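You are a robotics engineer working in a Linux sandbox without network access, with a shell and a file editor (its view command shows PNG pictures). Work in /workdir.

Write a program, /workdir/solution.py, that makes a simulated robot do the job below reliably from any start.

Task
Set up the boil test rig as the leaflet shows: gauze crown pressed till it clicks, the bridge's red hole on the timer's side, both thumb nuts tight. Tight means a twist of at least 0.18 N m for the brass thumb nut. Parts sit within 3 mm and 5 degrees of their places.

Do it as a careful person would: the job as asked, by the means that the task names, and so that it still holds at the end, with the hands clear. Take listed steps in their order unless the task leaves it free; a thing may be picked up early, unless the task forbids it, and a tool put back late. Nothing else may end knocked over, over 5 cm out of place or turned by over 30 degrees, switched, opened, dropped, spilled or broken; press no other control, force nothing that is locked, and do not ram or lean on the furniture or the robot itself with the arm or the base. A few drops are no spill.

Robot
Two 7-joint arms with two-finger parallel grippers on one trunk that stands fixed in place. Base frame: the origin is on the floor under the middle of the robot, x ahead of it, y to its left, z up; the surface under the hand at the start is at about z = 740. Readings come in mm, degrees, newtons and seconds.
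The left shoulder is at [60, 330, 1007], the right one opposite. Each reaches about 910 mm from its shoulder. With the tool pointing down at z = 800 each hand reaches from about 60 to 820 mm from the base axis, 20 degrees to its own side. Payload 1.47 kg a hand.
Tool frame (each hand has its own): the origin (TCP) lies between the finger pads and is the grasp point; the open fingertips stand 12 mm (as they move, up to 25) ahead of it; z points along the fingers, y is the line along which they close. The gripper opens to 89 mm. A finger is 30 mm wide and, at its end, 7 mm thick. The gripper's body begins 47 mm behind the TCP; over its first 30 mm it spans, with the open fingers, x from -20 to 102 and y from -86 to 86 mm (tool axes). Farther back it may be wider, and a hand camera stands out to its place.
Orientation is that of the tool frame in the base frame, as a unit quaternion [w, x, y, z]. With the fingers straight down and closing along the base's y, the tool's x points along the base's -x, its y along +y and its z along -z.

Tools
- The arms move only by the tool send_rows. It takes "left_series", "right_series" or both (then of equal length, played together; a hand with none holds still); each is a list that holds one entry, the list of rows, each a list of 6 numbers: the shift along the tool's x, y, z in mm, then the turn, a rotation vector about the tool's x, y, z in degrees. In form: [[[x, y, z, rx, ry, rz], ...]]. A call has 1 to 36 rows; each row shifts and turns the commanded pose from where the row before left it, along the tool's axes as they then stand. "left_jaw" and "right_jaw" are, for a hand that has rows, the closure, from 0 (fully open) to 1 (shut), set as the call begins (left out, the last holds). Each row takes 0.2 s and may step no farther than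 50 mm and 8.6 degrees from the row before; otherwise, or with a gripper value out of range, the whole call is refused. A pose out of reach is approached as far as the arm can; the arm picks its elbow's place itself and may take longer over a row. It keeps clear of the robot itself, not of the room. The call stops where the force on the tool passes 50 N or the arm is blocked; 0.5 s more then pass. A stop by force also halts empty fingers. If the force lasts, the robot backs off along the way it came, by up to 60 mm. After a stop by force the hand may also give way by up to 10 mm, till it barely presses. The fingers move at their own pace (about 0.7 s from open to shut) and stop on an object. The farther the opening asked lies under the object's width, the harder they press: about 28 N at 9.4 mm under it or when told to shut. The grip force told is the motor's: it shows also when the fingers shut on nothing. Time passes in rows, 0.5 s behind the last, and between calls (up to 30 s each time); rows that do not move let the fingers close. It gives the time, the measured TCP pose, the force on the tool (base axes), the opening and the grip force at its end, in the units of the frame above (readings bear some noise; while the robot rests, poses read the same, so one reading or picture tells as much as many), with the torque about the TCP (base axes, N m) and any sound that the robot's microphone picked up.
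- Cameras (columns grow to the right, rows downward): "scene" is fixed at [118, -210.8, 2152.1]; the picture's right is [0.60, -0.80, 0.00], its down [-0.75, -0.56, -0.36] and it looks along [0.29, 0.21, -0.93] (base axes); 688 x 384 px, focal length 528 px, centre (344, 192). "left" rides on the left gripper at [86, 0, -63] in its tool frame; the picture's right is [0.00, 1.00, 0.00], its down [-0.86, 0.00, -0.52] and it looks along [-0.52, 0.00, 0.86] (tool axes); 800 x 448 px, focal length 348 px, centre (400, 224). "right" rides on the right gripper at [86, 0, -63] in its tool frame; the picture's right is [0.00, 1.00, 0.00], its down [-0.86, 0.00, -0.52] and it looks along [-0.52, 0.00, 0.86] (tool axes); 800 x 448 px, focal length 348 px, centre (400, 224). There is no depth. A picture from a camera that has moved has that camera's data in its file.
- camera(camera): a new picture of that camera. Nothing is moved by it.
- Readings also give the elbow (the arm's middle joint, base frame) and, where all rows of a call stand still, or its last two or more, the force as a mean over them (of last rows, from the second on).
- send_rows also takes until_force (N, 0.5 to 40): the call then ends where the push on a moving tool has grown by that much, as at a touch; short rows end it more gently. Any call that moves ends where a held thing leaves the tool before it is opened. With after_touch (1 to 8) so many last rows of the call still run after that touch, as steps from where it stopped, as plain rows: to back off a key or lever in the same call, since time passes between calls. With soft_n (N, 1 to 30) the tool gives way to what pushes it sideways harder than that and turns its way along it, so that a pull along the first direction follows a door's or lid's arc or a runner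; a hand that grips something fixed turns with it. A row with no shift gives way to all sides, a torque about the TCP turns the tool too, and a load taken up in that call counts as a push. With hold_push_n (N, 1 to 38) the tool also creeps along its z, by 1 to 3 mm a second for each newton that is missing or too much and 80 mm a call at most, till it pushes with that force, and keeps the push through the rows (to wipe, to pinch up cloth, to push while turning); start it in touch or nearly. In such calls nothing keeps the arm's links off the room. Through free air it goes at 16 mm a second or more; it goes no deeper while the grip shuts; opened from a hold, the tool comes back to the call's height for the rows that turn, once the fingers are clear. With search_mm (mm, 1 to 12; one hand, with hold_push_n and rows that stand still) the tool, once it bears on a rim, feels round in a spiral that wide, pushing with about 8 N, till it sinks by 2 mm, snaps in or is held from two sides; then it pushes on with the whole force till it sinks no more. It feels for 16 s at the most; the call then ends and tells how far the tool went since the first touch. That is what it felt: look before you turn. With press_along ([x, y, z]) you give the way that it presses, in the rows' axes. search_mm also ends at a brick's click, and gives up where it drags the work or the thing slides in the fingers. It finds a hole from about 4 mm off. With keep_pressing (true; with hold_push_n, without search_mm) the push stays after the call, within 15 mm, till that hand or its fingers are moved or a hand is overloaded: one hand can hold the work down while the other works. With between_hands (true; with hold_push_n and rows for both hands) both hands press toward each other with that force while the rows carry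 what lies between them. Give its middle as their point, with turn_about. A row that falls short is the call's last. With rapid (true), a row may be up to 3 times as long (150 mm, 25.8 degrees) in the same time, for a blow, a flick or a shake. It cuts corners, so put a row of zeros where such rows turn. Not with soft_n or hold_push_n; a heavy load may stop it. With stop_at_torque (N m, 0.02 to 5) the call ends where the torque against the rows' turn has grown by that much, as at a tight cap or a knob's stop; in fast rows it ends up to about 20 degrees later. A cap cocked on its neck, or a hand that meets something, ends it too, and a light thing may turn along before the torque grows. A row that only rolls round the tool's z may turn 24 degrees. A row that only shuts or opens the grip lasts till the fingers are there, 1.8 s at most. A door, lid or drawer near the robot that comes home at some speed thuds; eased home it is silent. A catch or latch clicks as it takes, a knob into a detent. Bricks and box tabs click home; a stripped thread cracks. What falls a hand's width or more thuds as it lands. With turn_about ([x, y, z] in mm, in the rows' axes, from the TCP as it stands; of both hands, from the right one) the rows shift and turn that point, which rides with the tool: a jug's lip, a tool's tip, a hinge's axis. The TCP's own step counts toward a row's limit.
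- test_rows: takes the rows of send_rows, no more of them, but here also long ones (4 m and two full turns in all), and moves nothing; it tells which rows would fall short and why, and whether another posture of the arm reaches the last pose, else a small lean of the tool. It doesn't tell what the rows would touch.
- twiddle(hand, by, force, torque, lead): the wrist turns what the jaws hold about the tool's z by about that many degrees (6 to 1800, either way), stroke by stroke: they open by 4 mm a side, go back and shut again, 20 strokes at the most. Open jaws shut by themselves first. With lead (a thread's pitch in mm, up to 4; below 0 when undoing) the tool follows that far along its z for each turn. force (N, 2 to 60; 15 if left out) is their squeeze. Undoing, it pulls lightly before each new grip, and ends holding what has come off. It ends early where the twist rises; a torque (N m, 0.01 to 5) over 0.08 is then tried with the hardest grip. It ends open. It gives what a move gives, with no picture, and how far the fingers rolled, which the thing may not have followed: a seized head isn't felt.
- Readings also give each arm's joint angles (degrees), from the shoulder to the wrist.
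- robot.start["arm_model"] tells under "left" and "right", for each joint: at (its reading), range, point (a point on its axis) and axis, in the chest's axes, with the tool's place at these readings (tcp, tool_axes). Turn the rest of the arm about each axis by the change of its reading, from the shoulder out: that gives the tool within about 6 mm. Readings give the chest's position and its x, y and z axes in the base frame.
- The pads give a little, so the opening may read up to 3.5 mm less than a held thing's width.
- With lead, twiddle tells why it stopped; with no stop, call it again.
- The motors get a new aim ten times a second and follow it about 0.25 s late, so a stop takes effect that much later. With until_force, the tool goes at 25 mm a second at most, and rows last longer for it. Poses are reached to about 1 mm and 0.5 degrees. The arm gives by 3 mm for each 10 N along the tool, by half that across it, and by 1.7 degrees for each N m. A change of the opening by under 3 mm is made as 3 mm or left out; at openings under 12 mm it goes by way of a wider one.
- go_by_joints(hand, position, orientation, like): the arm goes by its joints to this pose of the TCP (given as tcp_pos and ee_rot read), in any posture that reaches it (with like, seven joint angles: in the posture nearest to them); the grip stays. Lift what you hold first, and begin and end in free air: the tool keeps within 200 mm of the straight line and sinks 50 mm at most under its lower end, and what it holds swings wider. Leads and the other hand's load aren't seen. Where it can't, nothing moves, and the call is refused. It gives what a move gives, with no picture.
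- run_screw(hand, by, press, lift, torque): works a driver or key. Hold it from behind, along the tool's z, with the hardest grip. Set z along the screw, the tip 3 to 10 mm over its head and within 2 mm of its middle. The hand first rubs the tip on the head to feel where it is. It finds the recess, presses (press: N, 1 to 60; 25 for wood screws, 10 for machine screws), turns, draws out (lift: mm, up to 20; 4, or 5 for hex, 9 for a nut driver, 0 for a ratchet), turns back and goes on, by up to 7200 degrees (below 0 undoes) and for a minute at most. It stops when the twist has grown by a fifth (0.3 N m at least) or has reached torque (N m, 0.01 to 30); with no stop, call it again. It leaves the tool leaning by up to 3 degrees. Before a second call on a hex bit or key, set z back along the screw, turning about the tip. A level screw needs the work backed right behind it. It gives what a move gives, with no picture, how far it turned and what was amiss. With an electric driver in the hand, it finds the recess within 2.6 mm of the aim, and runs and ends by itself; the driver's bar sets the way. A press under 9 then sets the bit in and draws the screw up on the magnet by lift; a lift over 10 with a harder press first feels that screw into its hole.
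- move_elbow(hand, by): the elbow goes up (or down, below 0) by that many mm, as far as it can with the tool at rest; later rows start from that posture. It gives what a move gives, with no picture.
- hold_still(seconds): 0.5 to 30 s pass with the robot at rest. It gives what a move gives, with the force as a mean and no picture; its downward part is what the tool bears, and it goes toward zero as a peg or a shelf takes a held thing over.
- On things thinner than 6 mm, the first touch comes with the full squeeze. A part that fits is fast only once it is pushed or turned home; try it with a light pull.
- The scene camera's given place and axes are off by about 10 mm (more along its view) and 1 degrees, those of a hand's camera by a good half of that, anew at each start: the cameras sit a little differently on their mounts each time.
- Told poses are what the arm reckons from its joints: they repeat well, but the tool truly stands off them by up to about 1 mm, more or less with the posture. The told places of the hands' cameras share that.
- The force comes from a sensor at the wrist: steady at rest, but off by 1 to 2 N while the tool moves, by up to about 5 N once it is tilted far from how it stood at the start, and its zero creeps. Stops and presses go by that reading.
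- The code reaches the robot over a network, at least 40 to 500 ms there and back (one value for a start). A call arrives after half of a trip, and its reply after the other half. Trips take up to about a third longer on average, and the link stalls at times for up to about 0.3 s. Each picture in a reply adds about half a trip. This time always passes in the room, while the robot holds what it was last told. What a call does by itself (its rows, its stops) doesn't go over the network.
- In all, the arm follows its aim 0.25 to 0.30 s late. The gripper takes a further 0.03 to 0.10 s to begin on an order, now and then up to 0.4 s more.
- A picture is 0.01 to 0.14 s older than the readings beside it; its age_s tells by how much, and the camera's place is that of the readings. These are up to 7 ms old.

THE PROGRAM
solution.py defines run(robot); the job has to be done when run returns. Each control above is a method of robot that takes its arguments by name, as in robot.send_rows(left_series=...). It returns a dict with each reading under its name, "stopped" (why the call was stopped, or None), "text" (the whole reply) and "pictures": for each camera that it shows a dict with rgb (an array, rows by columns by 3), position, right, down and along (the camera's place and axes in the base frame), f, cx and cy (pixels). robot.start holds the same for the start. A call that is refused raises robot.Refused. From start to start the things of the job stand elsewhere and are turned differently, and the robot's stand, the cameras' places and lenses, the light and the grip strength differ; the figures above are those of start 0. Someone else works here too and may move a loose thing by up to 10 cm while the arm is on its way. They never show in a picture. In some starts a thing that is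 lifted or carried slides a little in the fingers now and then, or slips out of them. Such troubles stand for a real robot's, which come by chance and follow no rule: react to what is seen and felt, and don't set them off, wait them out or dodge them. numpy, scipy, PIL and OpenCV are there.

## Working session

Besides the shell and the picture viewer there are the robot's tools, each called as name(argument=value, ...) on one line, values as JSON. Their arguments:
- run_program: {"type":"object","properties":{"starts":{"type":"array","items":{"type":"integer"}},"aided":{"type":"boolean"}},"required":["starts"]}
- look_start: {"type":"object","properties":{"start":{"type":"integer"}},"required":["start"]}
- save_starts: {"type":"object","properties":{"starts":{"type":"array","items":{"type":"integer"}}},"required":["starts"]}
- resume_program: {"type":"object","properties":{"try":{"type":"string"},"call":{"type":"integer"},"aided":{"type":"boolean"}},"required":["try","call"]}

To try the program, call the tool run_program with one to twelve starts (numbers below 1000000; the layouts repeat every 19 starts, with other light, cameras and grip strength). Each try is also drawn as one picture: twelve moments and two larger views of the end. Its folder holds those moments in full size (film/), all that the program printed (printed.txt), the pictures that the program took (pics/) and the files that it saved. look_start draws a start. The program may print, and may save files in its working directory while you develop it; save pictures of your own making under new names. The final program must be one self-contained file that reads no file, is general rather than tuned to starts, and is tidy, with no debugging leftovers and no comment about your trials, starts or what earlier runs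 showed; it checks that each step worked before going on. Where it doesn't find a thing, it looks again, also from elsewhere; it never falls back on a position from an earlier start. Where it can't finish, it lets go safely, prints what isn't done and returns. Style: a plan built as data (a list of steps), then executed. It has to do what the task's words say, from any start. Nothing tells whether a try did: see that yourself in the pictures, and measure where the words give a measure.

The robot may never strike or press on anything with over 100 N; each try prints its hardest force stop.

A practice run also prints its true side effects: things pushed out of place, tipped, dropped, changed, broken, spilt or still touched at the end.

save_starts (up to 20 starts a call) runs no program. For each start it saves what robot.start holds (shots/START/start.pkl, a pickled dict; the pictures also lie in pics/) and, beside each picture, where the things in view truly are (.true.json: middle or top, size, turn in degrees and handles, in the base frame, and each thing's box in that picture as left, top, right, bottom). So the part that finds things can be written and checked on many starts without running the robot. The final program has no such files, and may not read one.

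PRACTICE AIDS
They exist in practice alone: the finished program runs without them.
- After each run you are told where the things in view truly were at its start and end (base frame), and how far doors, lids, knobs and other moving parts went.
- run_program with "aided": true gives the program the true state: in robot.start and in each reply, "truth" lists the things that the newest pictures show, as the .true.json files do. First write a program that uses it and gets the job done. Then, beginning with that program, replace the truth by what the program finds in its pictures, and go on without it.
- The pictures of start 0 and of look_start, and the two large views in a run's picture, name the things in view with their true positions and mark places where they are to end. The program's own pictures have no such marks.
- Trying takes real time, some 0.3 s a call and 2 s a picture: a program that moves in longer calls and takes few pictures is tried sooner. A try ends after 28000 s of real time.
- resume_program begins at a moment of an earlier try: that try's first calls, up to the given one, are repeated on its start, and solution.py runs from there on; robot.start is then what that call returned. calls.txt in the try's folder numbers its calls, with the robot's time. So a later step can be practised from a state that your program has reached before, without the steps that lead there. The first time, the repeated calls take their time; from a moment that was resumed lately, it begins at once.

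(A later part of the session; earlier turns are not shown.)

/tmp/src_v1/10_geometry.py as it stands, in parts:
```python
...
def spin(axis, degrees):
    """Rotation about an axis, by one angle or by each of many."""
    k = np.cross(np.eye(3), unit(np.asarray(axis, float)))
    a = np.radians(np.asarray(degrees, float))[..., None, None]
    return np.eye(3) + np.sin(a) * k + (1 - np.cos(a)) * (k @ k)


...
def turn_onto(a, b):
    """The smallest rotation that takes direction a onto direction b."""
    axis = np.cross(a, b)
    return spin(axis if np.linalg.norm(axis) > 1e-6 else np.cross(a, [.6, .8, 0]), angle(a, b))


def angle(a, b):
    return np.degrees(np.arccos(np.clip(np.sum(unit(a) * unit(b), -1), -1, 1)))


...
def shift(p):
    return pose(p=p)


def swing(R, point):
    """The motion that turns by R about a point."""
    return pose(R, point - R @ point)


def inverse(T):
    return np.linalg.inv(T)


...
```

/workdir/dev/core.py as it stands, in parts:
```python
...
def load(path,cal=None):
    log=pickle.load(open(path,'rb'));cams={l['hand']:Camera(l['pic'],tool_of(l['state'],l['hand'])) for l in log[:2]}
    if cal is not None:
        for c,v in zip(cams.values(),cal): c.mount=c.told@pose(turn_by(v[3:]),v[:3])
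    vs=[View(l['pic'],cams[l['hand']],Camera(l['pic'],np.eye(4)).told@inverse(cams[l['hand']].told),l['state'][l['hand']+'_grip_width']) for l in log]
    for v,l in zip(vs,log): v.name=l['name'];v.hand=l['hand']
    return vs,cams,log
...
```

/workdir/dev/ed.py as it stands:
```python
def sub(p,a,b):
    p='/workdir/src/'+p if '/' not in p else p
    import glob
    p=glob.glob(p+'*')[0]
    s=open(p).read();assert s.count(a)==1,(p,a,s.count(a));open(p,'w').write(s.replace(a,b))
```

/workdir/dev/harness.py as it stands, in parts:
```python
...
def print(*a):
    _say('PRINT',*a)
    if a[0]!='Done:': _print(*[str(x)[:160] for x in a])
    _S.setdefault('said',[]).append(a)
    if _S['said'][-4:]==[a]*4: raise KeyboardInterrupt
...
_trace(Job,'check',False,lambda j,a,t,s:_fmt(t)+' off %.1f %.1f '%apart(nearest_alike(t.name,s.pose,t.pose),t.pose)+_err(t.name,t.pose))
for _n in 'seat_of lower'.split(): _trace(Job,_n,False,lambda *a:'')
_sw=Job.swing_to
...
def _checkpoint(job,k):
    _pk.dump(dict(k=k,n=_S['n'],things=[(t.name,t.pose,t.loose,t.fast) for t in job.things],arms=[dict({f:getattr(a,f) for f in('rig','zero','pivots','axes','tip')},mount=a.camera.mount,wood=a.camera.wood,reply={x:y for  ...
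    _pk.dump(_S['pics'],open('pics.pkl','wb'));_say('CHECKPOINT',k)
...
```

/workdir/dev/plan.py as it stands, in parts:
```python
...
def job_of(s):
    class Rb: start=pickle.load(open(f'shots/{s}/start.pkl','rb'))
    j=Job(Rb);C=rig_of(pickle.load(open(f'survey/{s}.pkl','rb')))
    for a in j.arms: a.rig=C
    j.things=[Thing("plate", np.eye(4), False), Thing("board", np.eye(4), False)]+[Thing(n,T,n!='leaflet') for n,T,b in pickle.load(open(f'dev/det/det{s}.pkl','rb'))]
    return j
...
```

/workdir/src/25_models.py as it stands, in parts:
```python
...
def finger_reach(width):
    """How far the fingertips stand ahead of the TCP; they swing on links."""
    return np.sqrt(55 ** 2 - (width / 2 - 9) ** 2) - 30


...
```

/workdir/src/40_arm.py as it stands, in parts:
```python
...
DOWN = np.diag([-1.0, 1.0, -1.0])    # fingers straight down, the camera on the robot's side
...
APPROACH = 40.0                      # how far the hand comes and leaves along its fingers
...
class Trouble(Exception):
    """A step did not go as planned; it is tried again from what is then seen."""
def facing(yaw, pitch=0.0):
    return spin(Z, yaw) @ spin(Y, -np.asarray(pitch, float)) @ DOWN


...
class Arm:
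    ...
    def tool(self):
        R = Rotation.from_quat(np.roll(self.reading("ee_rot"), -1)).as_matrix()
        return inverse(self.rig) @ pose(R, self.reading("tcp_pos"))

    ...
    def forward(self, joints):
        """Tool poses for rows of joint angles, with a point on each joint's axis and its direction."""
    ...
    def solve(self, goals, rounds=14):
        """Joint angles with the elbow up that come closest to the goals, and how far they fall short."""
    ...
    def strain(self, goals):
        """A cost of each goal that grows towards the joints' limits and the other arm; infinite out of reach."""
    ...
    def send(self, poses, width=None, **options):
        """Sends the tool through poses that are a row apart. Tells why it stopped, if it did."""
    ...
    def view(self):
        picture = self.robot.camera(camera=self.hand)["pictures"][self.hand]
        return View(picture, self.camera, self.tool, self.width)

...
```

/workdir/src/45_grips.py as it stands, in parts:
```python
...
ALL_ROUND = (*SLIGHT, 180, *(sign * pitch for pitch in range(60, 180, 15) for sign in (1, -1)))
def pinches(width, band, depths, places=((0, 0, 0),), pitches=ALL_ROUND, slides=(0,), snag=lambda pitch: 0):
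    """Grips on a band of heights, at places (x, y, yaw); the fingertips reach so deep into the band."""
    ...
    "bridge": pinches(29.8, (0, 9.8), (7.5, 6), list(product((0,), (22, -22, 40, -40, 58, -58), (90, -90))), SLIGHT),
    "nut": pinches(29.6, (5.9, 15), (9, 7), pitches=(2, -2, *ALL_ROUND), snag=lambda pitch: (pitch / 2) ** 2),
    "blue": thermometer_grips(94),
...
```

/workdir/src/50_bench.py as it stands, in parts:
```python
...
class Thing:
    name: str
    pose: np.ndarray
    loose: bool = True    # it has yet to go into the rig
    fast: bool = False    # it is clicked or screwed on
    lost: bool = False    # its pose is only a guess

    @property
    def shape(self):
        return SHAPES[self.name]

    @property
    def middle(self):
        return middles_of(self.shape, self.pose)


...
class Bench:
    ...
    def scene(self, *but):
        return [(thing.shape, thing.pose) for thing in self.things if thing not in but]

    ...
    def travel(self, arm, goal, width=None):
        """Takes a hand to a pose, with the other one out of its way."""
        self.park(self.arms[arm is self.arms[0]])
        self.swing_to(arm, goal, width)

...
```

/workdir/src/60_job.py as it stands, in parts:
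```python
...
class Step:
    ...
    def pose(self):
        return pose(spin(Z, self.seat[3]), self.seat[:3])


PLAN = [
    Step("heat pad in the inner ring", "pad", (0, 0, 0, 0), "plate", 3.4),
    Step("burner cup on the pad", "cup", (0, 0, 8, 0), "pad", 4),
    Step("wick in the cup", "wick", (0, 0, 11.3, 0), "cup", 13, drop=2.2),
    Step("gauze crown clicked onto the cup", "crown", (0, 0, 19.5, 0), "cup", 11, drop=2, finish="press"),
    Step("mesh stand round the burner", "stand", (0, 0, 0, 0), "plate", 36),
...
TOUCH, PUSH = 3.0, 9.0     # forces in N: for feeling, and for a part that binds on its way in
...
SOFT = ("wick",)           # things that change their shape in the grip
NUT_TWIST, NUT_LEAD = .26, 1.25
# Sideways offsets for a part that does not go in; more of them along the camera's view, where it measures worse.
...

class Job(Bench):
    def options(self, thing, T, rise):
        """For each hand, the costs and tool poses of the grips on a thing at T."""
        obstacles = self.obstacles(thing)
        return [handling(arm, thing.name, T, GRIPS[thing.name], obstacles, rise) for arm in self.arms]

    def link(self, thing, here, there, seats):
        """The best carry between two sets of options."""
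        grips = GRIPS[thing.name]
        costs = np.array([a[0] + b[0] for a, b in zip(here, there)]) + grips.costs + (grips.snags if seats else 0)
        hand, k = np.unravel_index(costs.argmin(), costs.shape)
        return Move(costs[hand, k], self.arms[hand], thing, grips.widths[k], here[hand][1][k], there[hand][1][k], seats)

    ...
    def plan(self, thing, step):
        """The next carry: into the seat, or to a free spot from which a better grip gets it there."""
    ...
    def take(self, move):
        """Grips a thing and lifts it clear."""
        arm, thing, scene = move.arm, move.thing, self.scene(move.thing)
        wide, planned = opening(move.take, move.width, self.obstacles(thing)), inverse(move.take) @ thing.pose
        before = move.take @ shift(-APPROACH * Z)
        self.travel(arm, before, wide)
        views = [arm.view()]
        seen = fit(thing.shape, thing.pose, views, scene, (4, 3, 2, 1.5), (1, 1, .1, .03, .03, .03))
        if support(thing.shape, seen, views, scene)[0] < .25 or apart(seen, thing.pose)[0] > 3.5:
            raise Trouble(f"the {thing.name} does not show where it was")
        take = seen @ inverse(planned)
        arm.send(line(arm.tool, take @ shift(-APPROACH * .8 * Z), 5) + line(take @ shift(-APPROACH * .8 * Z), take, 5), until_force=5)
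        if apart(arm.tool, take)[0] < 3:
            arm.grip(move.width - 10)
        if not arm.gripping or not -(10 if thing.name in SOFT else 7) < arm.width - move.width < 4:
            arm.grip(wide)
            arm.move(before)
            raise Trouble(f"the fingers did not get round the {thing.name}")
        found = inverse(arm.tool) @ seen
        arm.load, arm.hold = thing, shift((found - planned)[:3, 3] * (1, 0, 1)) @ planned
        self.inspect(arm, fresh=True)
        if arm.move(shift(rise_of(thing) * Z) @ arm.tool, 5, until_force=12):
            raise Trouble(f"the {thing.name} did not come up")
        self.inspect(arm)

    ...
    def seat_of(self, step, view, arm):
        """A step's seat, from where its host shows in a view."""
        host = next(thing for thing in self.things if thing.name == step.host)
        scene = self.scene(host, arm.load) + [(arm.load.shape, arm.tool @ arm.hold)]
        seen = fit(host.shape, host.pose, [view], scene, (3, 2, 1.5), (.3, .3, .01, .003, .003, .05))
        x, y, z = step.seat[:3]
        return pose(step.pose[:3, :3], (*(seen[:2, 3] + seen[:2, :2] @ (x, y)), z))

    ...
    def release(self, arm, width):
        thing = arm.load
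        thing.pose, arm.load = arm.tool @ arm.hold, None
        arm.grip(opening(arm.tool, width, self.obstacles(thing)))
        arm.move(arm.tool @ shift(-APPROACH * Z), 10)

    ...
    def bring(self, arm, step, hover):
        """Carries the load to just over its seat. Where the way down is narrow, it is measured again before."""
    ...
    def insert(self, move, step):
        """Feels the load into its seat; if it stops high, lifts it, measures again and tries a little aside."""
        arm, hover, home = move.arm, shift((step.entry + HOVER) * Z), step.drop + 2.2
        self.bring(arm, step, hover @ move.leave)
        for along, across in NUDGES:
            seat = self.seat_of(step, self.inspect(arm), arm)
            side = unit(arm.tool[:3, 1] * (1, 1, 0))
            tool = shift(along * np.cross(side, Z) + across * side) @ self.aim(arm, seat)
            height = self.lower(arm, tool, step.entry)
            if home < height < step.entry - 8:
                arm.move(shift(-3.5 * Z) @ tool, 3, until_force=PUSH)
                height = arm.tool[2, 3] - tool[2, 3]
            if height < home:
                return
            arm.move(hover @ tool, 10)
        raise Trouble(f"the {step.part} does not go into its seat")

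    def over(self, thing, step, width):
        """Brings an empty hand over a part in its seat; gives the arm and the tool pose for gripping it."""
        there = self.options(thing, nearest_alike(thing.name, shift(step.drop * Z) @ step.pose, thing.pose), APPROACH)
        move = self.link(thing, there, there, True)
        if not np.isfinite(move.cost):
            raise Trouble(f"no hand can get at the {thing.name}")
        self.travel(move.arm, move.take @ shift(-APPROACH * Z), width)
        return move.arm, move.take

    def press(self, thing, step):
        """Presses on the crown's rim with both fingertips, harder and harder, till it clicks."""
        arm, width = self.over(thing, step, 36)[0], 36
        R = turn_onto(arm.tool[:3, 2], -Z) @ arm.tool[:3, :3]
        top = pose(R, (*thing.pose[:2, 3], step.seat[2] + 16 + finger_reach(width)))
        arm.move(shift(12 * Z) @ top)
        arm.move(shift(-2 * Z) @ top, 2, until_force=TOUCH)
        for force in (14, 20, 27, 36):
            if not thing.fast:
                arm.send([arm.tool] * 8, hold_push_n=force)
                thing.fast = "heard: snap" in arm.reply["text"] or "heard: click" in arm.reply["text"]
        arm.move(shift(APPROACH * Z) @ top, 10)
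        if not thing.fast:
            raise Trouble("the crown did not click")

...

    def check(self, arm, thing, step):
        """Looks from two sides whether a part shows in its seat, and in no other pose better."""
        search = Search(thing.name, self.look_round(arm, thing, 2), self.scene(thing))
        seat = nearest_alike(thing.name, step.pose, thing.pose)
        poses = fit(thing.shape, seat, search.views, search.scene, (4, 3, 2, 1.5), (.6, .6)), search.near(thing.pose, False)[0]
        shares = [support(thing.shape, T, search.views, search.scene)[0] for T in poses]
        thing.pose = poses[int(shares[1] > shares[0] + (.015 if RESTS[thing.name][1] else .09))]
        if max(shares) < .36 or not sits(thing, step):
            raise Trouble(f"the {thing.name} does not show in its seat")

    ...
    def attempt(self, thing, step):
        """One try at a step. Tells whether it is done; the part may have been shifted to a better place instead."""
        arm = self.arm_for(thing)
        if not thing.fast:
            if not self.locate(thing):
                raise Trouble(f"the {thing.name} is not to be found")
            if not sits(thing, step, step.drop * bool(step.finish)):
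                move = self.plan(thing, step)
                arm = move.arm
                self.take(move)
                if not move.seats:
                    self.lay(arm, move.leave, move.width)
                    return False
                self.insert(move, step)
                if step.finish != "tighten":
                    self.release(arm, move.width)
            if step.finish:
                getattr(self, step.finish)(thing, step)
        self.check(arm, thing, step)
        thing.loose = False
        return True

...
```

```bash
cd /workdir; cat > /tmp/e.py <<'EOF'
exec(open('/workdir/dev/ed.py').read())
s=open('/workdir/src/60_job.py').read()
a=s.index('    def over(self');b=s.index('    def check(self')
s=s[:a]+'''    def catch(self, arm):
        """Turns a nut onto its stud under a light push, then pulls gently to feel whether the thread holds it."""
        turns = swing(spin(Z, -np.linspace(0, STROKE, 21)[1:]), (arm.tool @ arm.hold)[:3, 3])
        arm.send(list(turns @ arm.tool), hold_push_n=TOUCH, press_along=(-arm.tool[2, :3]).tolist())
        height = arm.tool[2, 3]
        arm.move(shift(8 * Z) @ arm.tool, 2, until_force=4)
        return arm.tool[2, 3] - height < 3.5

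    def press(self, thing, step):
        """Presses on the crown's rim with both fingertips, harder and harder, till it clicks."""
        there, width = self.options(thing, shift(step.drop * Z) @ step.pose, APPROACH), 36
        move = self.link(thing, there, there, True)
        if not np.isfinite(move.cost):
            raise Trouble("no hand can get at the crown")
        R = turn_onto(move.take[:3, 2], -Z) @ move.take[:3, :3]
        arm, top = move.arm, pose(R, (*thing.pose[:2, 3], step.seat[2] + 16 + finger_reach(width)))
        self.travel(arm, shift(25 * Z) @ top, width)
        arm.move(shift(-2 * Z) @ top, 2, until_force=TOUCH)
        for force in (14, 20, 27, 36):
            if not thing.clicked:
                arm.send([arm.tool] * 8, hold_push_n=force)
                thing.clicked = "heard: snap" in arm.reply["text"] or "heard: click" in arm.reply["text"]
        arm.move(shift(APPROACH * Z) @ top, 10)
        if not thing.clicked:
            raise Trouble("the crown did not click")

    def tighten(self, thing, step):
        """Runs a nut down its stud, two strokes at a time so that the hand stays over it, till it is tight."""
        lift, width, tight = shift((6 + finger_reach(30)) * Z), 46, False
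        ways = [(*wound_back(arm, lift @ pose(DOWN, step.seat[:3]), step), arm) for arm in self.arms]
        grip, cost, arm = min(ways, key=lambda way: way[1])
        if not np.isfinite(cost):
            raise Trouble("no hand can get at the nut")
        self.travel(arm, shift(APPROACH * Z) @ grip, width)
        seat = self.seat_of(step, arm.view(), arm)
        grip = lift @ pose(grip[:3, :3], seat[:3, 3])
        for _ in range(14):
            if tight or arm.move(grip, 5, until_force=PUSH):
                break
            arm.reply = arm.robot.twiddle(hand=arm.hand, by=240, torque=NUT_TWIST, lead=NUT_LEAD)
            tight = "torque" in (arm.reply["stopped"] or "")
            if arm.width < width - 6:
                arm.grip(width)
        arm.move(shift(APPROACH * Z) @ arm.tool, 10)
        if not tight:
            raise Trouble("the nut does not get tight")
        thing.pose = seat

'''+s[b:]
open('/workdir/src/60_job.py','w').write(s)
sub('60','''        if not thing.fast:
            if not self.locate''','''        if not thing.clicked:
            if not self.locate''')
sub('50','''    fast: bool = False    # it is clicked or screwed on
    lost: bool = False    # its pose is only a guess''','''    clicked: bool = False    # it has snapped on
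    lost: bool = False       # its pose is only a guess''')
sub('50','''    loose: bool = True    # it has yet''','''    loose: bool = True       # it has yet''')
sub('60','''                if step.finish != "tighten":
                    self.release(arm, move.width)
''','''                self.release(arm, move.width)
''')
sub('60','''        self.bring(arm, step, hover @ move.leave)
''','''        screws = step.finish == "tighten"
        self.bring(arm, step, hover @ (wound_back(arm, move.leave, step)[0] if screws else move.leave))
''')
sub('60','''            if height < home:
                return
''','''            if height < home and (not screws or self.catch(arm)):
                return
''')
sub('60','''        scene = self.scene(host, arm.load) + [(arm.load.shape, arm.tool @ arm.hold)]
''','''        scene = self.scene(host, arm.load) + ([(arm.load.shape, arm.tool @ arm.hold)] if arm.load else [])
''')
sub('60','''            raise Trouble(f"the {thing.name} did not come up")''','''            arm.move(take, 5, until_force=TOUCH)
            self.release(arm, move.width)
            raise Trouble(f"the {thing.name} did not come up")''')
sub('60','''class Job(Bench):''','''def wound_back(arm, tool, step):
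    """A tool pose turned about a stud so that the wrist has room for a stroke from there, and that stroke's cost."""
    tools = swing(spin(Z, np.arange(0, 360, 15)), step.seat[:3]) @ tool
    strains = arm.strain(tools)
    costs = np.mean([np.roll(strains, k) for k in range(STROKE // 15 + 1)], 0)
    return tools[costs.argmin()], costs.min()


class Job(Bench):''')
sub('60','NUT_TWIST, NUT_LEAD = .26, 1.25','NUT_TWIST, NUT_LEAD, STROKE = .26, 1.25, 150    # N m, mm a turn, degrees')
sub('45','pitches=(2, -2, *ALL_ROUND), snag=lambda pitch: (pitch / 2) ** 2','snag=lambda pitch: (pitch / 6) ** 2')
EOF
python3 /tmp/e.py; sed -i 's/t\.loose,t\.fast/t.loose,t.clicked/' dev/harness.py; sed -i "s/'seat_of lower'/'seat_of lower catch'/" dev/harness.py; grep -n '\.fast' -r src dev/*.py | head; cat src/10_geometry.py | sed -n 1,129p; python3 dev/lay.py | cut -c1-250 | head -24; cat dev/build.sh
```

```text
"""Sets up the boil test rig, part by part, in the order of the leaflet.

The hand cameras find each part by fitting a model of its edges to the pictures. Each step of PLAN
picks a grip that suits both where the part lies and where it goes, measures the part in the hand,
feels it into its seat and checks the result. Lengths are in mm, angles in degrees, poses are 4x4.
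"""
from copy import copy
from dataclasses import dataclass
from functools import cached_property
from itertools import product

import cv2
import numpy as np
from scipy.optimize import least_squares
from scipy.spatial import cKDTree
from scipy.spatial.transform import Rotation

X, Y, Z = np.eye(3)


# ---------------------------------------------------------------- geometry

def unit(v):
    return v / np.maximum(np.linalg.norm(v, axis=-1, keepdims=True), 1e-9)


def spin(axis, degrees):
    """Rotation about an axis, by one angle or by each of many."""
    k = np.cross(np.eye(3), unit(np.asarray(axis, float)))
    a = np.radians(np.asarray(degrees, float))[..., None, None]
    return np.eye(3) + np.sin(a) * k + (1 - np.cos(a)) * (k @ k)


def turn_by(vector):
    return Rotation.from_rotvec(vector, degrees=True).as_matrix()


def turn_of(R):
    return Rotation.from_matrix(R).as_rotvec(degrees=True)


def turn_onto(a, b):
    """The smallest rotation that takes direction a onto direction b."""
    axis = np.cross(a, b)
    return spin(axis if np.linalg.norm(axis) > 1e-6 else np.cross(a, [.6, .8, 0]), angle(a, b))


def angle(a, b):
    return np.degrees(np.arccos(np.clip(np.sum(unit(a) * unit(b), -1), -1, 1)))


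def pose(R=np.eye(3), p=(0, 0, 0)):
    R, p = np.asarray(R, float), np.asarray(p, float)
    T = np.zeros(np.broadcast_shapes(R.shape[:-2], p.shape[:-1]) + (4, 4))
    T[..., :3, :3], T[..., :3, 3], T[..., 3, 3] = R, p, 1
    return T


def shift(p):
    return pose(p=p)


def swing(R, point):
    """The motion that turns by R about a point."""
    return pose(R, point - R @ point)


def inverse(T):
    return np.linalg.inv(T)


def carry(T, points):
    return np.asarray(points) @ T[:3, :3].T + T[:3, 3]


def blend(A, B, share):
    """The pose that lies a share of the way from A to B."""
    turn = turn_of(B[:3, :3] @ A[:3, :3].T)
    return pose(turn_by(turn * share) @ A[:3, :3], A[:3, 3] + share * (B[:3, 3] - A[:3, 3]))


def apart(A, B):
    """Distance and angle between two poses."""
    return np.linalg.norm(A[:3, 3] - B[:3, 3]), np.linalg.norm(turn_of(A[:3, :3].T @ B[:3, :3]))


def spaced(a, b, gap):
    """Points from a to b, about a gap apart, that leave out the ends."""
    a, b = np.asarray(a, float), np.asarray(b, float)
    n = max(1, round(np.linalg.norm(b - a) / gap))
    return a + np.multiply.outer((np.arange(n) + .5) / n, b - a)


def scattered(rows, count):
    """Up to so many of the rows, whose points lie far apart; the first ones lie farthest."""
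    picks, gap = [], np.linalg.norm(rows[:, :3] - rows[:, :3].sum(0) / max(len(rows), 1), axis=1) + 1e3
    for _ in range(min(count, len(rows))):
        picks.append(gap.argmax())
        gap = np.minimum(gap, np.linalg.norm(rows[:, :3] - rows[picks[-1], :3], axis=1))
    return rows[picks]


def thinned(points, gap):
    """One of the points from each cell of a grid."""
    return points[np.unique((points // gap) @ (1e6, 1e3, 1), return_index=True)[1]]


def sphere(count):
    """Directions spread evenly all round."""
    z, a = spaced(-1, 1, 2 / count), np.arange(count) * np.pi * (3 - 5 ** .5)
    return np.c_[np.sqrt(1 - z * z) * np.cos(a), np.sqrt(1 - z * z) * np.sin(a), z]


BEARINGS = sphere(120)


def through_boxes(start, ray, boxes):
    """Whether each stretch from start to start + ray passes through one of the boxes."""
    ray = np.where(np.abs(ray) < 1e-9, 1e-9, ray)
    t = (boxes[:, :, None] - start) / ray
    return (np.maximum(t.min(1).max(-1), 0) < np.minimum(t.max(1).min(-1), 1)).any(0)


def outside_boxes(points, boxes):
    """Distance of each point from each box."""
    gaps = (np.maximum(np.maximum(boxes[:, :1, k] - p, p - boxes[:, 1:, k]), 0) for k, p in enumerate(points.T.copy()))
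    return np.sqrt(sum(gap * gap for gap in gaps))


0 [665.  50.] blue(-53,-366,t90) brid(-130,0,t0) crow(-59,243,t0) cup(-246,284,t19) lid(-217,-346,t0) nut(-185,80,t0) pad(-241,367,t19) pot(-187,-223,t0) red(56,-340,t1) scre(25,-212,t0) scre(111,251,t9) stan(-49,339,t0) time(-185,-107,t0) wick(-162,
1 [615. 100.] blue(-44,-291,t90) brid(-130,0,t0) crow(-132,186,t0) cup(-203,387,t26) lid(-182,-300,t0) nut(-215,-19,t0) nut(-177,264,t0) pad(-237,124,t21) pot(-251,-184,t16) red(-36,-345,t88) scre(75,268,t9) scre(143,-233,t90) stan(-85,300,t0) time(-
2 [665.   0.] blue(4,-301,t90) brid(-130,0,t0) crow(-66,169,t0) cup(-182,273,t0) lid(-194,-334,t0) nut(-241,72,t25) nut(-227,-112,t0) pad(-182,185,t0) pot(-194,-191,t0) red(56,-340,t1) scre(43,-210,t0) scre(128,304,t7) stan(-67,328,t0) time(-33,-374,
3 [665. -50.] blue(6,-370,t90) brid(-130,0,t0) crow(-182,236,t0) cup(-92,379,t0) lid(-225,-330,t0) nut(-217,66,t0) pad(-218,134,t0) pot(-150,-193,t0) red(57,-340,t1) scre(65,-255,t10) scre(81,179,t10) stan(-81,198,t0) time(-195,-48,t0) wick(-10,367,t
4 [ 665. -100.] blue(-9,-340,t1) brid(-130,0,t0) crow(-82,255,t0) cup(-246,284,t19) lid(-215,-322,t0) nut(-222,-91,t0) nut(-195,45,t0) pad(-200,163,t0) pot(-216,-176,t0) red(57,-340,t1) scre(14,-236,t0) scre(44,243,t0) stan(-26,402,t14) time(-115,-39
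5 [ 565. -100.] blue(-57,-399,t90) brid(-130,0,t0) crow(-57,398,t17) cup(-189,307,t0) lid(-205,-281,t0) nut(-224,-89,t0) nut(-161,228,t0) pad(-236,139,t22) pot(-207,-179,t0) red(57,-340,t1) scre(80,237,t7) scre(81,-230,t0) stan(-52,302,t0) time(-92,-
6 [615.  50.] blue(-43,-347,t95) brid(-130,0,t0) crow(-58,161,t0) cup(-120,400,t17) lid(-205,-322,t0) nut(-248,162,t0) pad(-178,168,t0) pot(-151,-183,t0) red(56,-340,t1) scre(51,283,t0) scre(126,-77,t0) stan(-91,287,t0) time(-119,-371,t0) wick(-244,3
7 [615. -50.] blue(-9,-340,t1) brid(-130,0,t0) crow(-57,178,t0) cup(-1,358,t0) lid(-182,-361,t0) nut(-220,-59,t0) nut(-168,196,t0) pad(-168,287,t0) pot(-198,-179,t0) red(85,-383,t87) scre(25,-228,t0) scre(59,224,t0) stan(-85,300,t0) time(-99,-215,t0)
8 [565.   0.] blue(-9,-340,t1) brid(-130,0,t0) crow(-204,61,t0) cup(-182,273,t0) lid(-162,-357,t0) nut(-31,-243,t0) nut(-27,175,t0) pad(-203,142,t0) pot(-235,-137,t22) red(-150,-282,t82) scre(18,303,t0) scre(22,-171,t0) stan(-85,300,t0) test(0,0,t0) 
9 [ 565. -100.] blue(-12,-315,t90) brid(-130,0,t0) crow(-91,204,t0) cup(-182,273,t0) lid(-166,-295,t0) nut(-196,97,t0) pad(-202,189,t0) pot(-195,-401,t15) red(57,-340,t1) scre(40,-220,t0) scre(40,250,t0) stan(-65,319,t0) time(-88,-196,t0) wick(-207,4
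10 [715. -50.] blue(-29,-281,t90) brid(-130,0,t0) crow(-80,247,t0) cup(-182,273,t0) lid(-172,-353,t0) nut(-206,103,t0) pad(-190,200,t0) pot(-217,-143,t0) red(57,-340,t1) scre(37,256,t0) scre(108,-157,t8) stan(-86,371,t0) time(-53,-195,t0) wick(-243,3
11 [665.  50.] blue(31,-226,t180) brid(-117,28,t0) crow(-208,33,t0) cup(-109,399,t18) lid(-217,-295,t0) nut(-195,-45,t0) nut(-175,221,t0) pad(-241,175,t19) pot(-214,-143,t0) red(56,-340,t1) scre(42,-221,t0) scre(63,199,t0) stan(-29,296,t0) time(-41,-
12 [ 665. -100.] blue(-67,-368,t90) brid(-126,23,t0) crow(-32,177,t0) cup(-206,322,t0) lid(-170,-342,t0) nut(-217,77,t0) pad(-222,152,t0) pot(-188,-179,t0) red(56,-340,t1) scre(31,-195,t0) scre(114,263,t8) stan(-85,300,t0) time(-75,-185,t0) wick(-124
13 [615.  50.] blue(-9,-340,t1) brid(-130,0,t0) crow(-51,386,t25) cup(-221,264,t0) lid(-153,-309,t0) nut(-179,113,t0) pad(-182,185,t0) pot(-226,-139,t0) red(-33,-257,t82) scre(72,205,t0) scre(97,-189,t10) stan(-41,222,t0) time(-134,-386,t25) wick(-23
14 [565. -50.] blue(2,-314,t90) brid(-130,0,t0) crow(-178,386,t25) cup(-223,281,t0) lid(-203,-322,t0) nut(-248,191,t0) nut(-219,-22,t0) pad(-182,185,t0) pot(-174,-190,t0) red(57,-340,t1) scre(68,242,t0) scre(99,-185,t8) stan(-88,240,t0) test(0,0,t0) 
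15 [ 565. -100.] blue(-9,-340,t1) brid(-123,6,t0) crow(-174,223,t0) cup(-224,61,t0) lid(-205,-336,t0) nut(-18,263,t0) pad(-240,141,t19) pot(-153,-175,t0) red(-39,-260,t82) scre(50,-181,t0) scre(85,279,t7) stan(-96,378,t0) time(-64,-175,t0) wick(-237,
16 [565. -50.] blue(-30,-315,t90) brid(-130,0,t0) crow(-88,190,t0) cup(-206,283,t0) lid(-207,-367,t0) nut(-248,134,t0) pad(-160,187,t0) pot(-174,-190,t0) red(-210,-279,t88) scre(59,251,t0) scre(108,-207,t8) stan(-57,284,t0) time(-201,-121,t0) wick(-1
17 [615.   0.] blue(-24,-309,t79) brid(-130,0,t0) crow(-46,187,t0) cup(-180,292,t0) lid(-182,-300,t0) nut(-228,-67,t0) nut(-195,45,t0) pad(-182,185,t0) pot(-216,-185,t0) red(58,-340,t1) scre(75,-226,t0) scre(151,306,t90) stan(-58,316,t0) time(-174,-3
18 [615.  50.] blue(-42,-419,t180) brid(-130,0,t0) crow(-246,253,t17) cup(-73,396,t19) lid(-166,-361,t0) nut(-240,-52,t28) nut(-221,83,t0) pad(-1,208,t0) pot(-120,-173,t0) red(57,-340,t1) scre(54,-228,t0) scre(139,239,t47) stan(-231,361,t14) time(-24
#!/bin/bash
# dev build: src + harness + extra python lines given as arguments
cd /workdir; cat src/*.py dev/harness.py > solution.py; for l in "$@"; do echo "$l" >> solution.py; done; python3 -m py_compile solution.py && rm -rf __pycache__
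```

```bash
cd /workdir; cat dev/core.py | head -60; cat dev/plan.py | head -50
```

```text
import glob,pickle,time,sys,os,json
for _f in sorted(glob.glob('/workdir/src/*.py')): exec(compile(open(_f).read(),_f,'exec'))
np.set_printoptions(precision=2,suppress=True,linewidth=170)
def tool_of(state,h):
    q=state[h+'_ee_rot'];return pose(Rotation.from_quat([*q[1:],q[0]]).as_matrix(),state[h+'_tcp_pos'])
def load(path,cal=None):
    log=pickle.load(open(path,'rb'));cams={l['hand']:Camera(l['pic'],tool_of(l['state'],l['hand'])) for l in log[:2]}
    if cal is not None:
        for c,v in zip(cams.values(),cal): c.mount=c.told@pose(turn_by(v[3:]),v[:3])
    vs=[View(l['pic'],cams[l['hand']],Camera(l['pic'],np.eye(4)).told@inverse(cams[l['hand']].told),l['state'][l['hand']+'_grip_width']) for l in log]
    for v,l in zip(vs,log): v.name=l['name'];v.hand=l['hand']
    return vs,cams,log
def vec(T): return np.r_[T[:3,3],turn_of(T[:3,:3])]
def overlay(view,things,box=None,sc=3,scene=(),pad=12,size=None,label=''):
    P=[]
    for shape,T in things:
        e=view.edges(shape,T,scene)
        if len(e):
            _,_,st,off=view.match(e,T,1.5);P.append(np.c_[view.project(carry(T,e[:,:3]))[0],st*np.exp(-(off/.9)**2)])
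    P=np.vstack(P) if P else np.zeros((0,3))
    if box is None:
        uv=np.vstack([view.project(carry(T,s.skin))[0] for s,T in things]);c=(uv.min(0)+uv.max(0))/2;h=np.ptp(uv,axis=0).max()/2+pad
        box=(*(c-h),*(c+h))
        if size: sc=size/(2*h)
    w,h=int(round((box[2]-box[0])*sc)),int(round((box[3]-box[1])*sc))
    im=cv2.warpAffine(view.rgb[:,:,::-1].copy(),np.array([[sc,0,-box[0]*sc],[0,sc,-box[1]*sc]],float),(w,h),flags=cv2.INTER_CUBIC)
    im=(255*(im/255.)**.75).astype('u1')
    for u,v,g in P: cv2.circle(im,(int(16*(u-box[0])*sc),int(16*(v-box[1])*sc)),12,(0,255,0) if g>.4 else (0,0,255),-1,cv2.LINE_AA,4)
    cv2.putText(im,label,(2,11),0,.4,(0,255,255),1)
    return im
def grid(ims,cols,out='/tmp/a.png'):
    h=max(i.shape[0] for i in ims);w=max(i.shape[1] for i in ims)
    ims=[np.pad(i,((0,h-i.shape[0]),(0,w-i.shape[1]),(0,0))) for i in ims]
    while len(ims)%cols: ims.append(ims[0]*0)
    cv2.imwrite(out,np.vstack([np.hstack(ims[i:i+cols]) for i in range(0,len(ims),cols)]))
NAMES={'cream heat pad':'pad','blue burner cup':'cup','black felt wick':'wick','tall mesh pot stand':'stand','tapered test pot':'pot','vented test pot lid':'lid','half windscreen':'screen','square post':'post','thermometer bridge':'bridge','blue dial thermometer':'blue','red dial thermometer':'red','yellow timer':'timer','gauze crown':'crown','brass thumb nut':'nut'}
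def truths(log):
    out={}
    for l in log:
        for t in l['truth'] or []: out[(NAMES.get(t['name'],t['name']),tuple(t['centre']))]=t
    return [(k[0],t) for k,t in sorted(out.items())]
def ortho(view,T,ra,rb,sc,step=10,gamma=.7,lines=True):
    """picture on the xy plane of T; columns = x, rows = y"""
    A,B=np.meshgrid(np.arange(ra[0],ra[1],1/sc),np.arange(rb[0],rb[1],1/sc))
    uv=view.project(carry(T,np.stack([A,B,0*A],-1)))[0].astype('f4')
    im=cv2.remap(np.ascontiguousarray(view.rgb[:,:,::-1]),uv,None,cv2.INTER_CUBIC)
    im=(255*(im/255.)**gamma).astype('u1')
    if not lines: return im
    ov=im.copy()
    for t in range(-(-ra[0]//step)*step,ra[1],step): cv2.line(ov,(int((t-ra[0])*sc),0),(int((t-ra[0])*sc),9999),(0,255,0),1)
    for t in range(-(-rb[0]//step)*step,rb[1],step): cv2.line(ov,(0,int((t-rb[0])*sc)),(9999,int((t-rb[0])*sc)),(0,255,0),1)
    im=cv2.addWeighted(im,.8,ov,.2,0);g2=step*(1 if step*sc>34 else 2)
    for t in range(-(-ra[0]//g2)*g2,ra[1],g2): cv2.putText(im,str(t),(int((t-ra[0])*sc)+1,10),0,.35,(0,255,255),1)
    for t in range(-(-rb[0]//g2)*g2,rb[1],g2): cv2.putText(im,str(t),(0,int((t-rb[0])*sc)-1),0,.35,(0,255,255),1)
    return im
def refine_dims(builder,p,groups,reaches=(2,1.5,1.5,1.2,1.2),sigma=1.,slack=(5,5)):
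    """groups: list of [T, views, scene]; joint fit of dims and poses"""
    keys=list(p);x=np.array([p[k] for k in keys],float);x0=x.copy();n=len(x)
    for reach in reaches:
        sh=builder(**dict(zip(keys,x)));alt=[]
exec(open('dev/core.py').read())
def job_of(s):
    class Rb: start=pickle.load(open(f'shots/{s}/start.pkl','rb'))
    j=Job(Rb);C=rig_of(pickle.load(open(f'survey/{s}.pkl','rb')))
    for a in j.arms: a.rig=C
    j.things=[Thing("plate", np.eye(4), False), Thing("board", np.eye(4), False)]+[Thing(n,T,n!='leaflet') for n,T,b in pickle.load(open(f'dev/det/det{s}.pkl','rb'))]
    return j
def pitch_of(T,tool):
    R=(inverse(T)@tool)[:3,:3];return np.degrees(np.arctan2(-R[2,0],-R[2,2]))
if __name__=='__main__':
  for s in eval(sys.argv[1]):
    j=job_of(s);out=[];t=time.time()
    for step in PLAN:
        c=[x for x in j.things if x.name==step.part and x.loose]
        x=min(c,key=lambda x:len(c)>1 and j.link(x,*j.ends(x,step),True).cost);o=step.part[:3]+':'
        for _ in range(3 if len(sys.argv)<3 or step.part in sys.argv[2:] else 0):
            try: m=j.plan(x,step)
            except Trouble: o+='NONE%s'%[[int(np.isfinite(a[0]).sum()) for a in e] for e in j.ends(x,step)];break
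            o+='%s%.0f/p%d'%(m.arm.hand[0],m.cost,round(pitch_of(x.pose,m.take)))
            if m.seats: break
            x.pose=m.leave@inverse(m.take)@x.pose;o+='w%d>'%m.width
        if len(o)>4: out.append(o)
        x.pose=step.pose;x.loose=False
    print(s,'%ds'%(time.time()-t),*out,flush=True)
```

```bash
cd /workdir; cat > /tmp/t.py <<'EOF'
exec(open('dev/plan.py').read().split("if __name__")[0])
for s in (10,0,2,3,4,8):
    j=job_of(s);o=[]
    for step in PLAN[12:14]:
        for arm in j.arms:
            r=[]
            for h in (0,20,40):
                for lean in (0,2,4,6,8,12):
                    T=shift((6+finger_reach(30)+h)*Z)@pose(facing(0,-lean),step.seat[:3])
                    tools=swing(spin(Z,np.arange(0,360,15)),step.seat[:3])@T
                    n=np.isfinite(arm.strain(tools)).sum()
                    if n: r.append('%d:%d/%d'%(h,lean,n));break
            o.append('%+d %s %s'%(step.seat[1],arm.hand[0],r))
    print(s,j.arms[0].rig[:3,3],*o,sep='\n   ')
EOF
OMP_NUM_THREADS=1 python3 /tmp/t.py | head -40; sed -n 276,293p runs/018_start10/log.txt | cut -c1-200
```

```text
10
   [715. -50. 762.]
   +95 r []
   +95 l ['0:4/4', '20:6/5', '40:8/6']
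   -95 r ['0:0/23', '20:0/23', '40:0/23']
   -95 l []
0
   [665.  50. 762.]
   +95 r []
   +95 l ['0:0/23', '20:0/23', '40:0/23']
   -95 r ['0:0/22', '20:0/22', '40:0/22']
   -95 l ['0:4/5', '20:6/6', '40:6/3']
2
   [665.   0. 762.]
   +95 r ['0:12/6', '20:12/4', '40:12/2']
   +95 l ['0:0/22', '20:0/22', '40:0/22']
   -95 r ['0:0/22', '20:0/22', '40:0/22']
   -95 l ['0:12/6', '20:12/4', '40:12/2']
3
   [665. -50. 762.]
   +95 r ['0:4/6', '20:6/6', '40:6/3']
   +95 l ['0:0/22', '20:0/22', '40:0/22']
   -95 r ['0:0/23', '20:0/23', '40:0/23']
   -95 l []
4
   [ 665. -100.  762.]
   +95 r ['0:0/23', '20:0/23', '40:2/11']
   +95 l ['0:0/23', '20:0/10', '40:2/5']
   -95 r ['0:0/23', '20:0/23', '40:0/23']
   -95 l []
8
   [565.   0. 762.]
   +95 r ['0:0/22', '20:0/22', '40:0/22']
   +95 l ['0:0/22', '20:0/22', '40:0/22']
   -95 r ['0:0/22', '20:0/22', '40:0/22']
   -95 l ['0:0/22', '20:0/22', '40:0/22']
 398 > do 'left thumb nut' [1031s/1695s]
 405 < examine ([-205.4 103.7 -10. 0. 0. 24.7] 0.47) 0.49/289 0.44 0.44 0.44 0.46 0.44 0.44
 405 < locate True <nut [-205.4 103.7 -1.7] t0>err[1. 1.2 0.7] t0/0
 405 > take Move(left nut c17.0 w30 p-8 lean8/8 seat) [1056s/1726s]
 407 support 0.45/93 [-205.4 104.2 -10. ]
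 408 . l until_force=5 p [-203.9 106.7 20.6] F [0.5 0.4 -0.7] w 42.3 0.1
 409 . l left_jaw=0.78 p [-203.9 106.6 20.7] F [0.5 0.1 -0.5] w 28.8 24.4
 410 < inspect [2.9 0.8 31.1 22.2 -168.8 1.9] err[0.8 1.8 -0.8] t2/1 0.35/68 0.42 0.42 0.41 0.38 0.26 0.19
 411 . l until_force=12 p [-203.5 105.9 50.4] F [0.4 0. -1.2] w 28.8 24.9
 412 < inspect [2.3 0.6 32.4 22.1 -168.1 2. ] err[2. 1.8 -1.4] t3/1 0.39/68 0.45 0.46 0.46 0.38 0.25 0.30
 412 > insert Move(left nut c17.0 w30 p-8 lean8/8 seat) 'left thumb nut' [1078s/1753s]
 414 < inspect [2. 0.4 32.8 22.1 -168. 2.1] err[-0.2 1.2 -2.3] t3/1 0.48/68 0.54 0.55 0.54 0.40 0.30 0.29
 414 < seat_of [0.5 95.4 150. 0. 0. 0. ] 
 415 . l until_force=3.0 p [-1.1 96.4 187.7] F [0.4 0. 0.8] w 28.8 24.6 stopped in row 11 TOUCH
 415 < lower 4.92 
 415 > tighten <nut [-205.4 103.7 -1.7] t0> 'left thumb nut' [1088s/1770s]
 416 . l twiddle by=600 torque=0.26 lead=1.25 p [-6.8 98.9 196.8] F [-0.3 -0.4 1. ] w 0.0 22.0 fingers rolled: 442.0 strokes: 4 stopped: the grip shut on nothing STOPPED= the grip shut on nothing T [0
 421 < check <nut [1.3 94.8 163.6] t1> off 5.4 1.3 err[1.7 0.4 -0.1] t1/0 0.37/188 0.39 0.39 0.47 0.26 0.47
```

```bash
cd /workdir; python3 -c "
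import pickle
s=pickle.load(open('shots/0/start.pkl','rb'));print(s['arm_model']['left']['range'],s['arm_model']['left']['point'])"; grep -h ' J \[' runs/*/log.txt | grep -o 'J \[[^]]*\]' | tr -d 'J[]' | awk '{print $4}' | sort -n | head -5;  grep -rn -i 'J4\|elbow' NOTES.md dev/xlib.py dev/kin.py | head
```

```text
[[-175.0, 175.0], [-116.0, 118.0], [-175.0, 175.0], [-3.0, 181.0], [-175.0, 175.0], [-95.0, 178.0], [-175.0, 175.0]] [[60.0, 330.0, 0.0], [60.0, 330.0, 0.0], [19.2, 559.1, 178.0], [58.1, 542.1, 208.9], [317.5, 332.1, 318.2], [317.5, 332.1, 318.2], [370.3, 277.4, 221.2]]
21.2,
21.8,
22.5,
22.5,
22.8,
```

```bash
cd /workdir; grep -h ' J \[' runs/*/log.txt | awk '{s=$0; sub(/.* J \[/,"",s); split(s,a," "); if (a[4]<30) print}' | cut -c1-260 | head -12; cat > /tmp/t.py <<'EOF'
exec(open('dev/plan.py').read().split("if __name__")[0])
j=job_of(10);arm=j.arms[1]
for j4 in (40,30,25,20,15,10,0):
    T,p,a=arm.forward(np.array([[0,25,0,j4,0,70,0.]]));print(j4,np.linalg.norm(p[0,5]-p[0,1]))
EOF
OMP_NUM_THREADS=1 python3 /tmp/t.py; ls runs | tr '\n' ' '
```

```text
jaw 0.10 1.1 left [401.3, 230.0, 1088.7] [-0.001, 0.0, 1.0, 0.001] F [0.1, -0.1, -0.1] T [0.01, 0.01, 0.0] w 80.0 0.1 J [36.0, -24.6, -15.3, 119.8, -6.4, 84.1, -157.3] None []
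jaw 0.20 2.4 left [401.3, 229.9, 1088.7] [-0.001, 0.0, 1.0, 0.001] F [0.0, 0.0, 0.0] T [0.0, 0.01, 0.0] w 70.8 0.1 J [36.0, -24.6, -15.3, 119.8, -6.4, 84.1, -157.3] None []
jaw 0.30 3.6 left [401.3, 230.0, 1088.7] [-0.001, 0.0, 1.0, 0.001] F [-0.1, 0.1, 0.2] T [-0.01, -0.01, 0.0] w 61.9 0.1 J [36.0, -24.6, -15.3, 119.8, -6.4, 84.1, -157.3] None []
jaw 0.40 4.8 left [401.3, 229.9, 1088.7] [-0.001, 0.0, 1.0, 0.001] F [0.1, 0.0, 0.1] T [0.0, 0.01, 0.0] w 52.7 0.0 J [36.0, -24.6, -15.3, 119.8, -6.4, 84.1, -157.3] None []
jaw 0.50 6.1 left [401.3, 229.9, 1088.7] [-0.001, 0.0, 1.0, 0.001] F [0.0, 0.0, 0.1] T [0.0, 0.01, 0.0] w 44.1 0.1 J [36.0, -24.6, -15.3, 119.8, -6.4, 84.1, -157.3] None []
jaw 0.60 7.3 left [401.3, 230.0, 1088.7] [-0.001, 0.0, 1.0, 0.001] F [0.1, -0.1, 0.0] T [0.01, 0.01, 0.0] w 35.9 0.1 J [36.0, -24.6, -15.3, 119.8, -6.4, 84.1, -157.3] None []
jaw 0.70 8.5 left [401.3, 229.9, 1088.7] [-0.001, 0.0, 1.0, 0.001] F [0.0, 0.0, 0.1] T [0.0, 0.0, 0.0] w 26.9 0.0 J [36.0, -24.6, -15.3, 119.8, -6.4, 84.1, -157.3] None []
jaw 0.80 9.8 left [401.3, 229.9, 1088.7] [-0.001, 0.0, 1.0, 0.001] F [-0.2, 0.1, 0.0] T [-0.01, -0.02, 0.0] w 18.1 0.1 J [36.0, -24.6, -15.3, 119.8, -6.4, 84.1, -157.3] None []
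jaw 0.90 11.0 left [401.3, 229.9, 1088.7] [-0.001, 0.0, 1.0, 0.001] F [0.1, 0.1, -0.1] T [-0.01, 0.02, 0.0] w 8.0 0.0 J [36.0, -24.6, -15.3, 119.8, -6.4, 84.1, -157.3] None []
jaw 0.95 12.5 left [401.3, 229.9, 1088.7] [-0.001, 0.0, 1.0, 0.001] F [0.1, 0.1, 0.1] T [-0.02, 0.01, 0.0] w 4.4 0.2 J [36.0, -24.6, -15.3, 119.8, -6.4, 84.1, -157.3] None []
jaw 1.00 13.8 left [401.3, 230.0, 1088.7] [-0.001, 0.0, 1.0, 0.001] F [0.0, 0.0, 0.1] T [0.0, -0.01, 0.0] w 0.0 22.8 J [36.0, -24.6, -15.3, 119.8, -6.4, 84.1, -157.3] None []
jaw 0.95 15.0 left [401.3, 229.9, 1088.7] [-0.001, 0.0, 1.0, 0.001] F [0.1, 0.0, 0.1] T [0.0, 0.01, 0.0] w 4.0 0.0 J [36.0, -24.6, -15.3, 119.8, -6.4, 84.1, -157.3] None []
40 641.6409352932869
30 647.5587604126553
25 648.6836233478048
20 648.5820799559859
15 647.2543274816818
10 644.7029452664214
0 635.9514930531255
002_start0 003_start0 004_start2 005_start2 006_start1 006_start10 006_start5 007_start0 007_start11 007_start12 007_start13 007_start14 007_start2 007_start3 007_start4 007_start6 007_start7 007_start8 007_start9 008_start15 008_start16 008_start17 008_start18 009_start13 009_start8 009_start9 010_start7 011_start7 012_start0 012_start10 012_start13 012_start4 013_start4 014_start0 014_start10 014_start13 014_start4 015_start10 016_start10 017_start0 017_start10 017_start2 017_start4 017_start5 017_start6 017_start7 017_start8 018_start10 018_start2 018_start5 018_start6 019_start6 
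```

```bash
cd /workdir; cat > /tmp/e.py <<'EOF'
exec(open('/workdir/dev/ed.py').read())
s=open('/workdir/src/60_job.py').read()
a=s.index('    def catch(self');b=s.index('    def check(self')
s=s[:a]+'''    def catch(self, arm):
        """Turns a nut onto its stud under a light push, then pulls gently to feel whether the thread holds it."""
        tools = swing(spin(Z, -np.linspace(0, STROKE, 21)), (arm.tool @ arm.hold)[:3, 3]) @ arm.tool
        count = np.cumprod(np.isfinite(arm.strain(shift(8 * Z) @ tools[1:]))).sum()
        arm.send(list(tools[1:count + 1]), hold_push_n=TOUCH, press_along=(-arm.tool[2, :3]).tolist())
        height = arm.tool[2, 3]
        arm.move(shift(8 * Z) @ arm.tool, 2, until_force=4)
        return arm.tool[2, 3] - height < 3.5

    def over(self, thing, step, width):
        """Brings an empty hand over a part in its seat; gives the arm and the tool pose for gripping it."""
        there = self.options(thing, step.pose, 25)
        move = self.link(thing, there, there, True)
        if not np.isfinite(move.cost):
            raise Trouble(f"no hand can get at the {thing.name}")
        self.travel(move.arm, move.take @ shift(-25 * Z), width)
        return move.arm, move.take

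    def press(self, thing, step):
        """Presses on the crown's rim with both fingertips, harder and harder, till it clicks."""
        width = 36
        arm, tool = self.over(thing, step, width)
        R = turn_onto(tool[:3, 2], -Z) @ tool[:3, :3]
        top = pose(R, (*thing.pose[:2, 3], step.seat[2] + 16 + finger_reach(width)))
        arm.move(shift(12 * Z) @ top)
        arm.move(shift(-2 * Z) @ top, 2, until_force=TOUCH)
        for force in (14, 20, 27, 36):
            if not thing.clicked:
                arm.send([arm.tool] * 8, hold_push_n=force)
                thing.clicked = "heard: snap" in arm.reply["text"] or "heard: click" in arm.reply["text"]
        arm.move(shift(APPROACH * Z) @ top, 10)
        if not thing.clicked:
            raise Trouble("the crown did not click")

    def tighten(self, thing, step):
        """Runs a nut down its stud, two strokes at a time so that the hand stays over it, till it is tight."""
        width, tight = 46, False
        arm, tool = self.over(thing, step, width)
        thing.pose = self.seat_of(step, arm.view(), arm)
        for _ in range(14):
            if tight or arm.move(thing.pose @ inverse(step.pose) @ tool, 5, until_force=PUSH):
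                break
            arm.reply = arm.robot.twiddle(hand=arm.hand, by=240, torque=NUT_TWIST, lead=NUT_LEAD)
            tight = "torque" in (arm.reply["stopped"] or "")
            if arm.width < width - 6:
                arm.grip(width)
        arm.move(arm.tool @ shift(-APPROACH * Z), 10)
        if not tight:
            raise Trouble("the nut does not get tight")

'''+s[b:]
a=s.index('def wound_back');b=s.index('class Job(Bench)')
s=s[:a]+'''def wound_back(arm, tool, step):
    """A tool pose turned about a stud so that the arm has the most room for a stroke from there."""
    tools = swing(spin(Z, np.arange(0, 360, 15)), step.seat[:3]) @ tool
    strains = np.minimum(arm.strain(tools), 10)
    costs = arm.strain(shift(30 * Z) @ tools) + sum(np.roll(strains, k) for k in range(STROKE // 15 + 1))
    return tools[costs.argmin()]


'''+s[b:]
open('/workdir/src/60_job.py','w').write(s)
sub('60','wound_back(arm, move.leave, step)[0]','wound_back(arm, move.leave, step)')
sub('45','pinches(29.6, (5.9, 15), (9, 7), snag','pinches(29.6, (5.9, 15), (9, 7), pitches=(2, -2, 6, -6, *ALL_ROUND), snag')
EOF
python3 /tmp/e.py; cat > /tmp/t.py <<'EOF'
exec(open('dev/plan.py').read().split("if __name__")[0])
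for s in (10,4,0):
    j=job_of(s)
    for step in PLAN[:12]:
        x=[x for x in j.things if x.name==step.part and x.loose][0];x.pose=step.pose;x.loose=False
    for step in PLAN[12:14]:
        x=[x for x in j.things if x.name==step.part and x.loose][0]
        m=j.plan(x,step);w=wound_back(m.arm,m.leave,step);arm=m.arm
        tools = swing(spin(Z, -np.linspace(0, STROKE, 21)), step.seat[:3]) @ w
        count = np.cumprod(np.isfinite(arm.strain(shift(8 * Z) @ tools[1:]))).sum()
        print(s,arm.hand,m.seats,'%.1f'%m.cost,angle(m.leave[:3,2],-Z),arm.solve(np.array([m.leave,w]))[0][:,[3,6]].ravel(),count*7.5)
        x.pose=step.pose;x.loose=False
        th=j.options(x,step.pose,25);m=j.link(x,th,th,True);print('   tighten',m.arm.hand,m.cost,angle(m.take[:3,2],-Z),m.take[:3,3],m.arm.solve(m.take[None])[0])
EOF
OMP_NUM_THREADS=1 python3 /tmp/t.py; grep -n CHECKPOINT runs/018_start10/log.txt | tail -2
```

```text
10 left True 3.1 7.999999999999981 [52.48 -7.04 45.94 41.24] 90.0
   tighten left 3.172708731529301 7.999999999999981 [ -2.43  96.41 180.5 ] [[23.23 47.37  0.   53.79  1.01 70.9  -7.06]]
10 left False 9.7 21.999999999999996 [ 77.75  62.69  67.44 139.3 ] 90.0
   tighten right 0.9337842227306037 1.9999999999999472 [ -0.61 -95.35 180.68] [[ 15.57  44.96   0.    56.22   0.51  76.88 -14.52]]
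4 right True 1.1 1.9999999999999472 [ 50.82  -1.79  46.71 -62.63] 150.0
   tighten right 1.3187339112857348 1.9999999999999472 [ -0.61  94.65 180.68] [[28.2  47.3   0.   52.28  0.07 78.42 -1.79]]
4 right True 1.3 0.0 [ 77.97  42.58  77.93 -77.42] 150.0
   tighten right 0.19075345224255214 0.0 [  0.   -95.   180.69] [[ 12.57  30.86   0.    78.8    0.    70.34 -77.42]]
0 left True 0.6 0.0 [ 73.11 -42.99  73.06  77.01] 150.0
   tighten left 0.22258631965915798 0.0 [  0.    95.   180.69] [[ 17.    33.85   0.    74.03  -0.    72.12 -73.  ]]
0 right True 0.7 0.0 [ 55.9   -4.77  55.88 -64.78] 150.0
   tighten right 0.6301693055557438 1.9999999999999472 [ -0.5  -95.5  180.68] [[ 24.97  41.31   0.    62.32   0.72  74.5  -20.21]]
256: 374 CHECKPOINT 11
275: 398 CHECKPOINT 12
```

```bash
cd /workdir; dev/build.sh 'RESUME="018_start10/ck12.pkl"'
```

```text
(no output)
```

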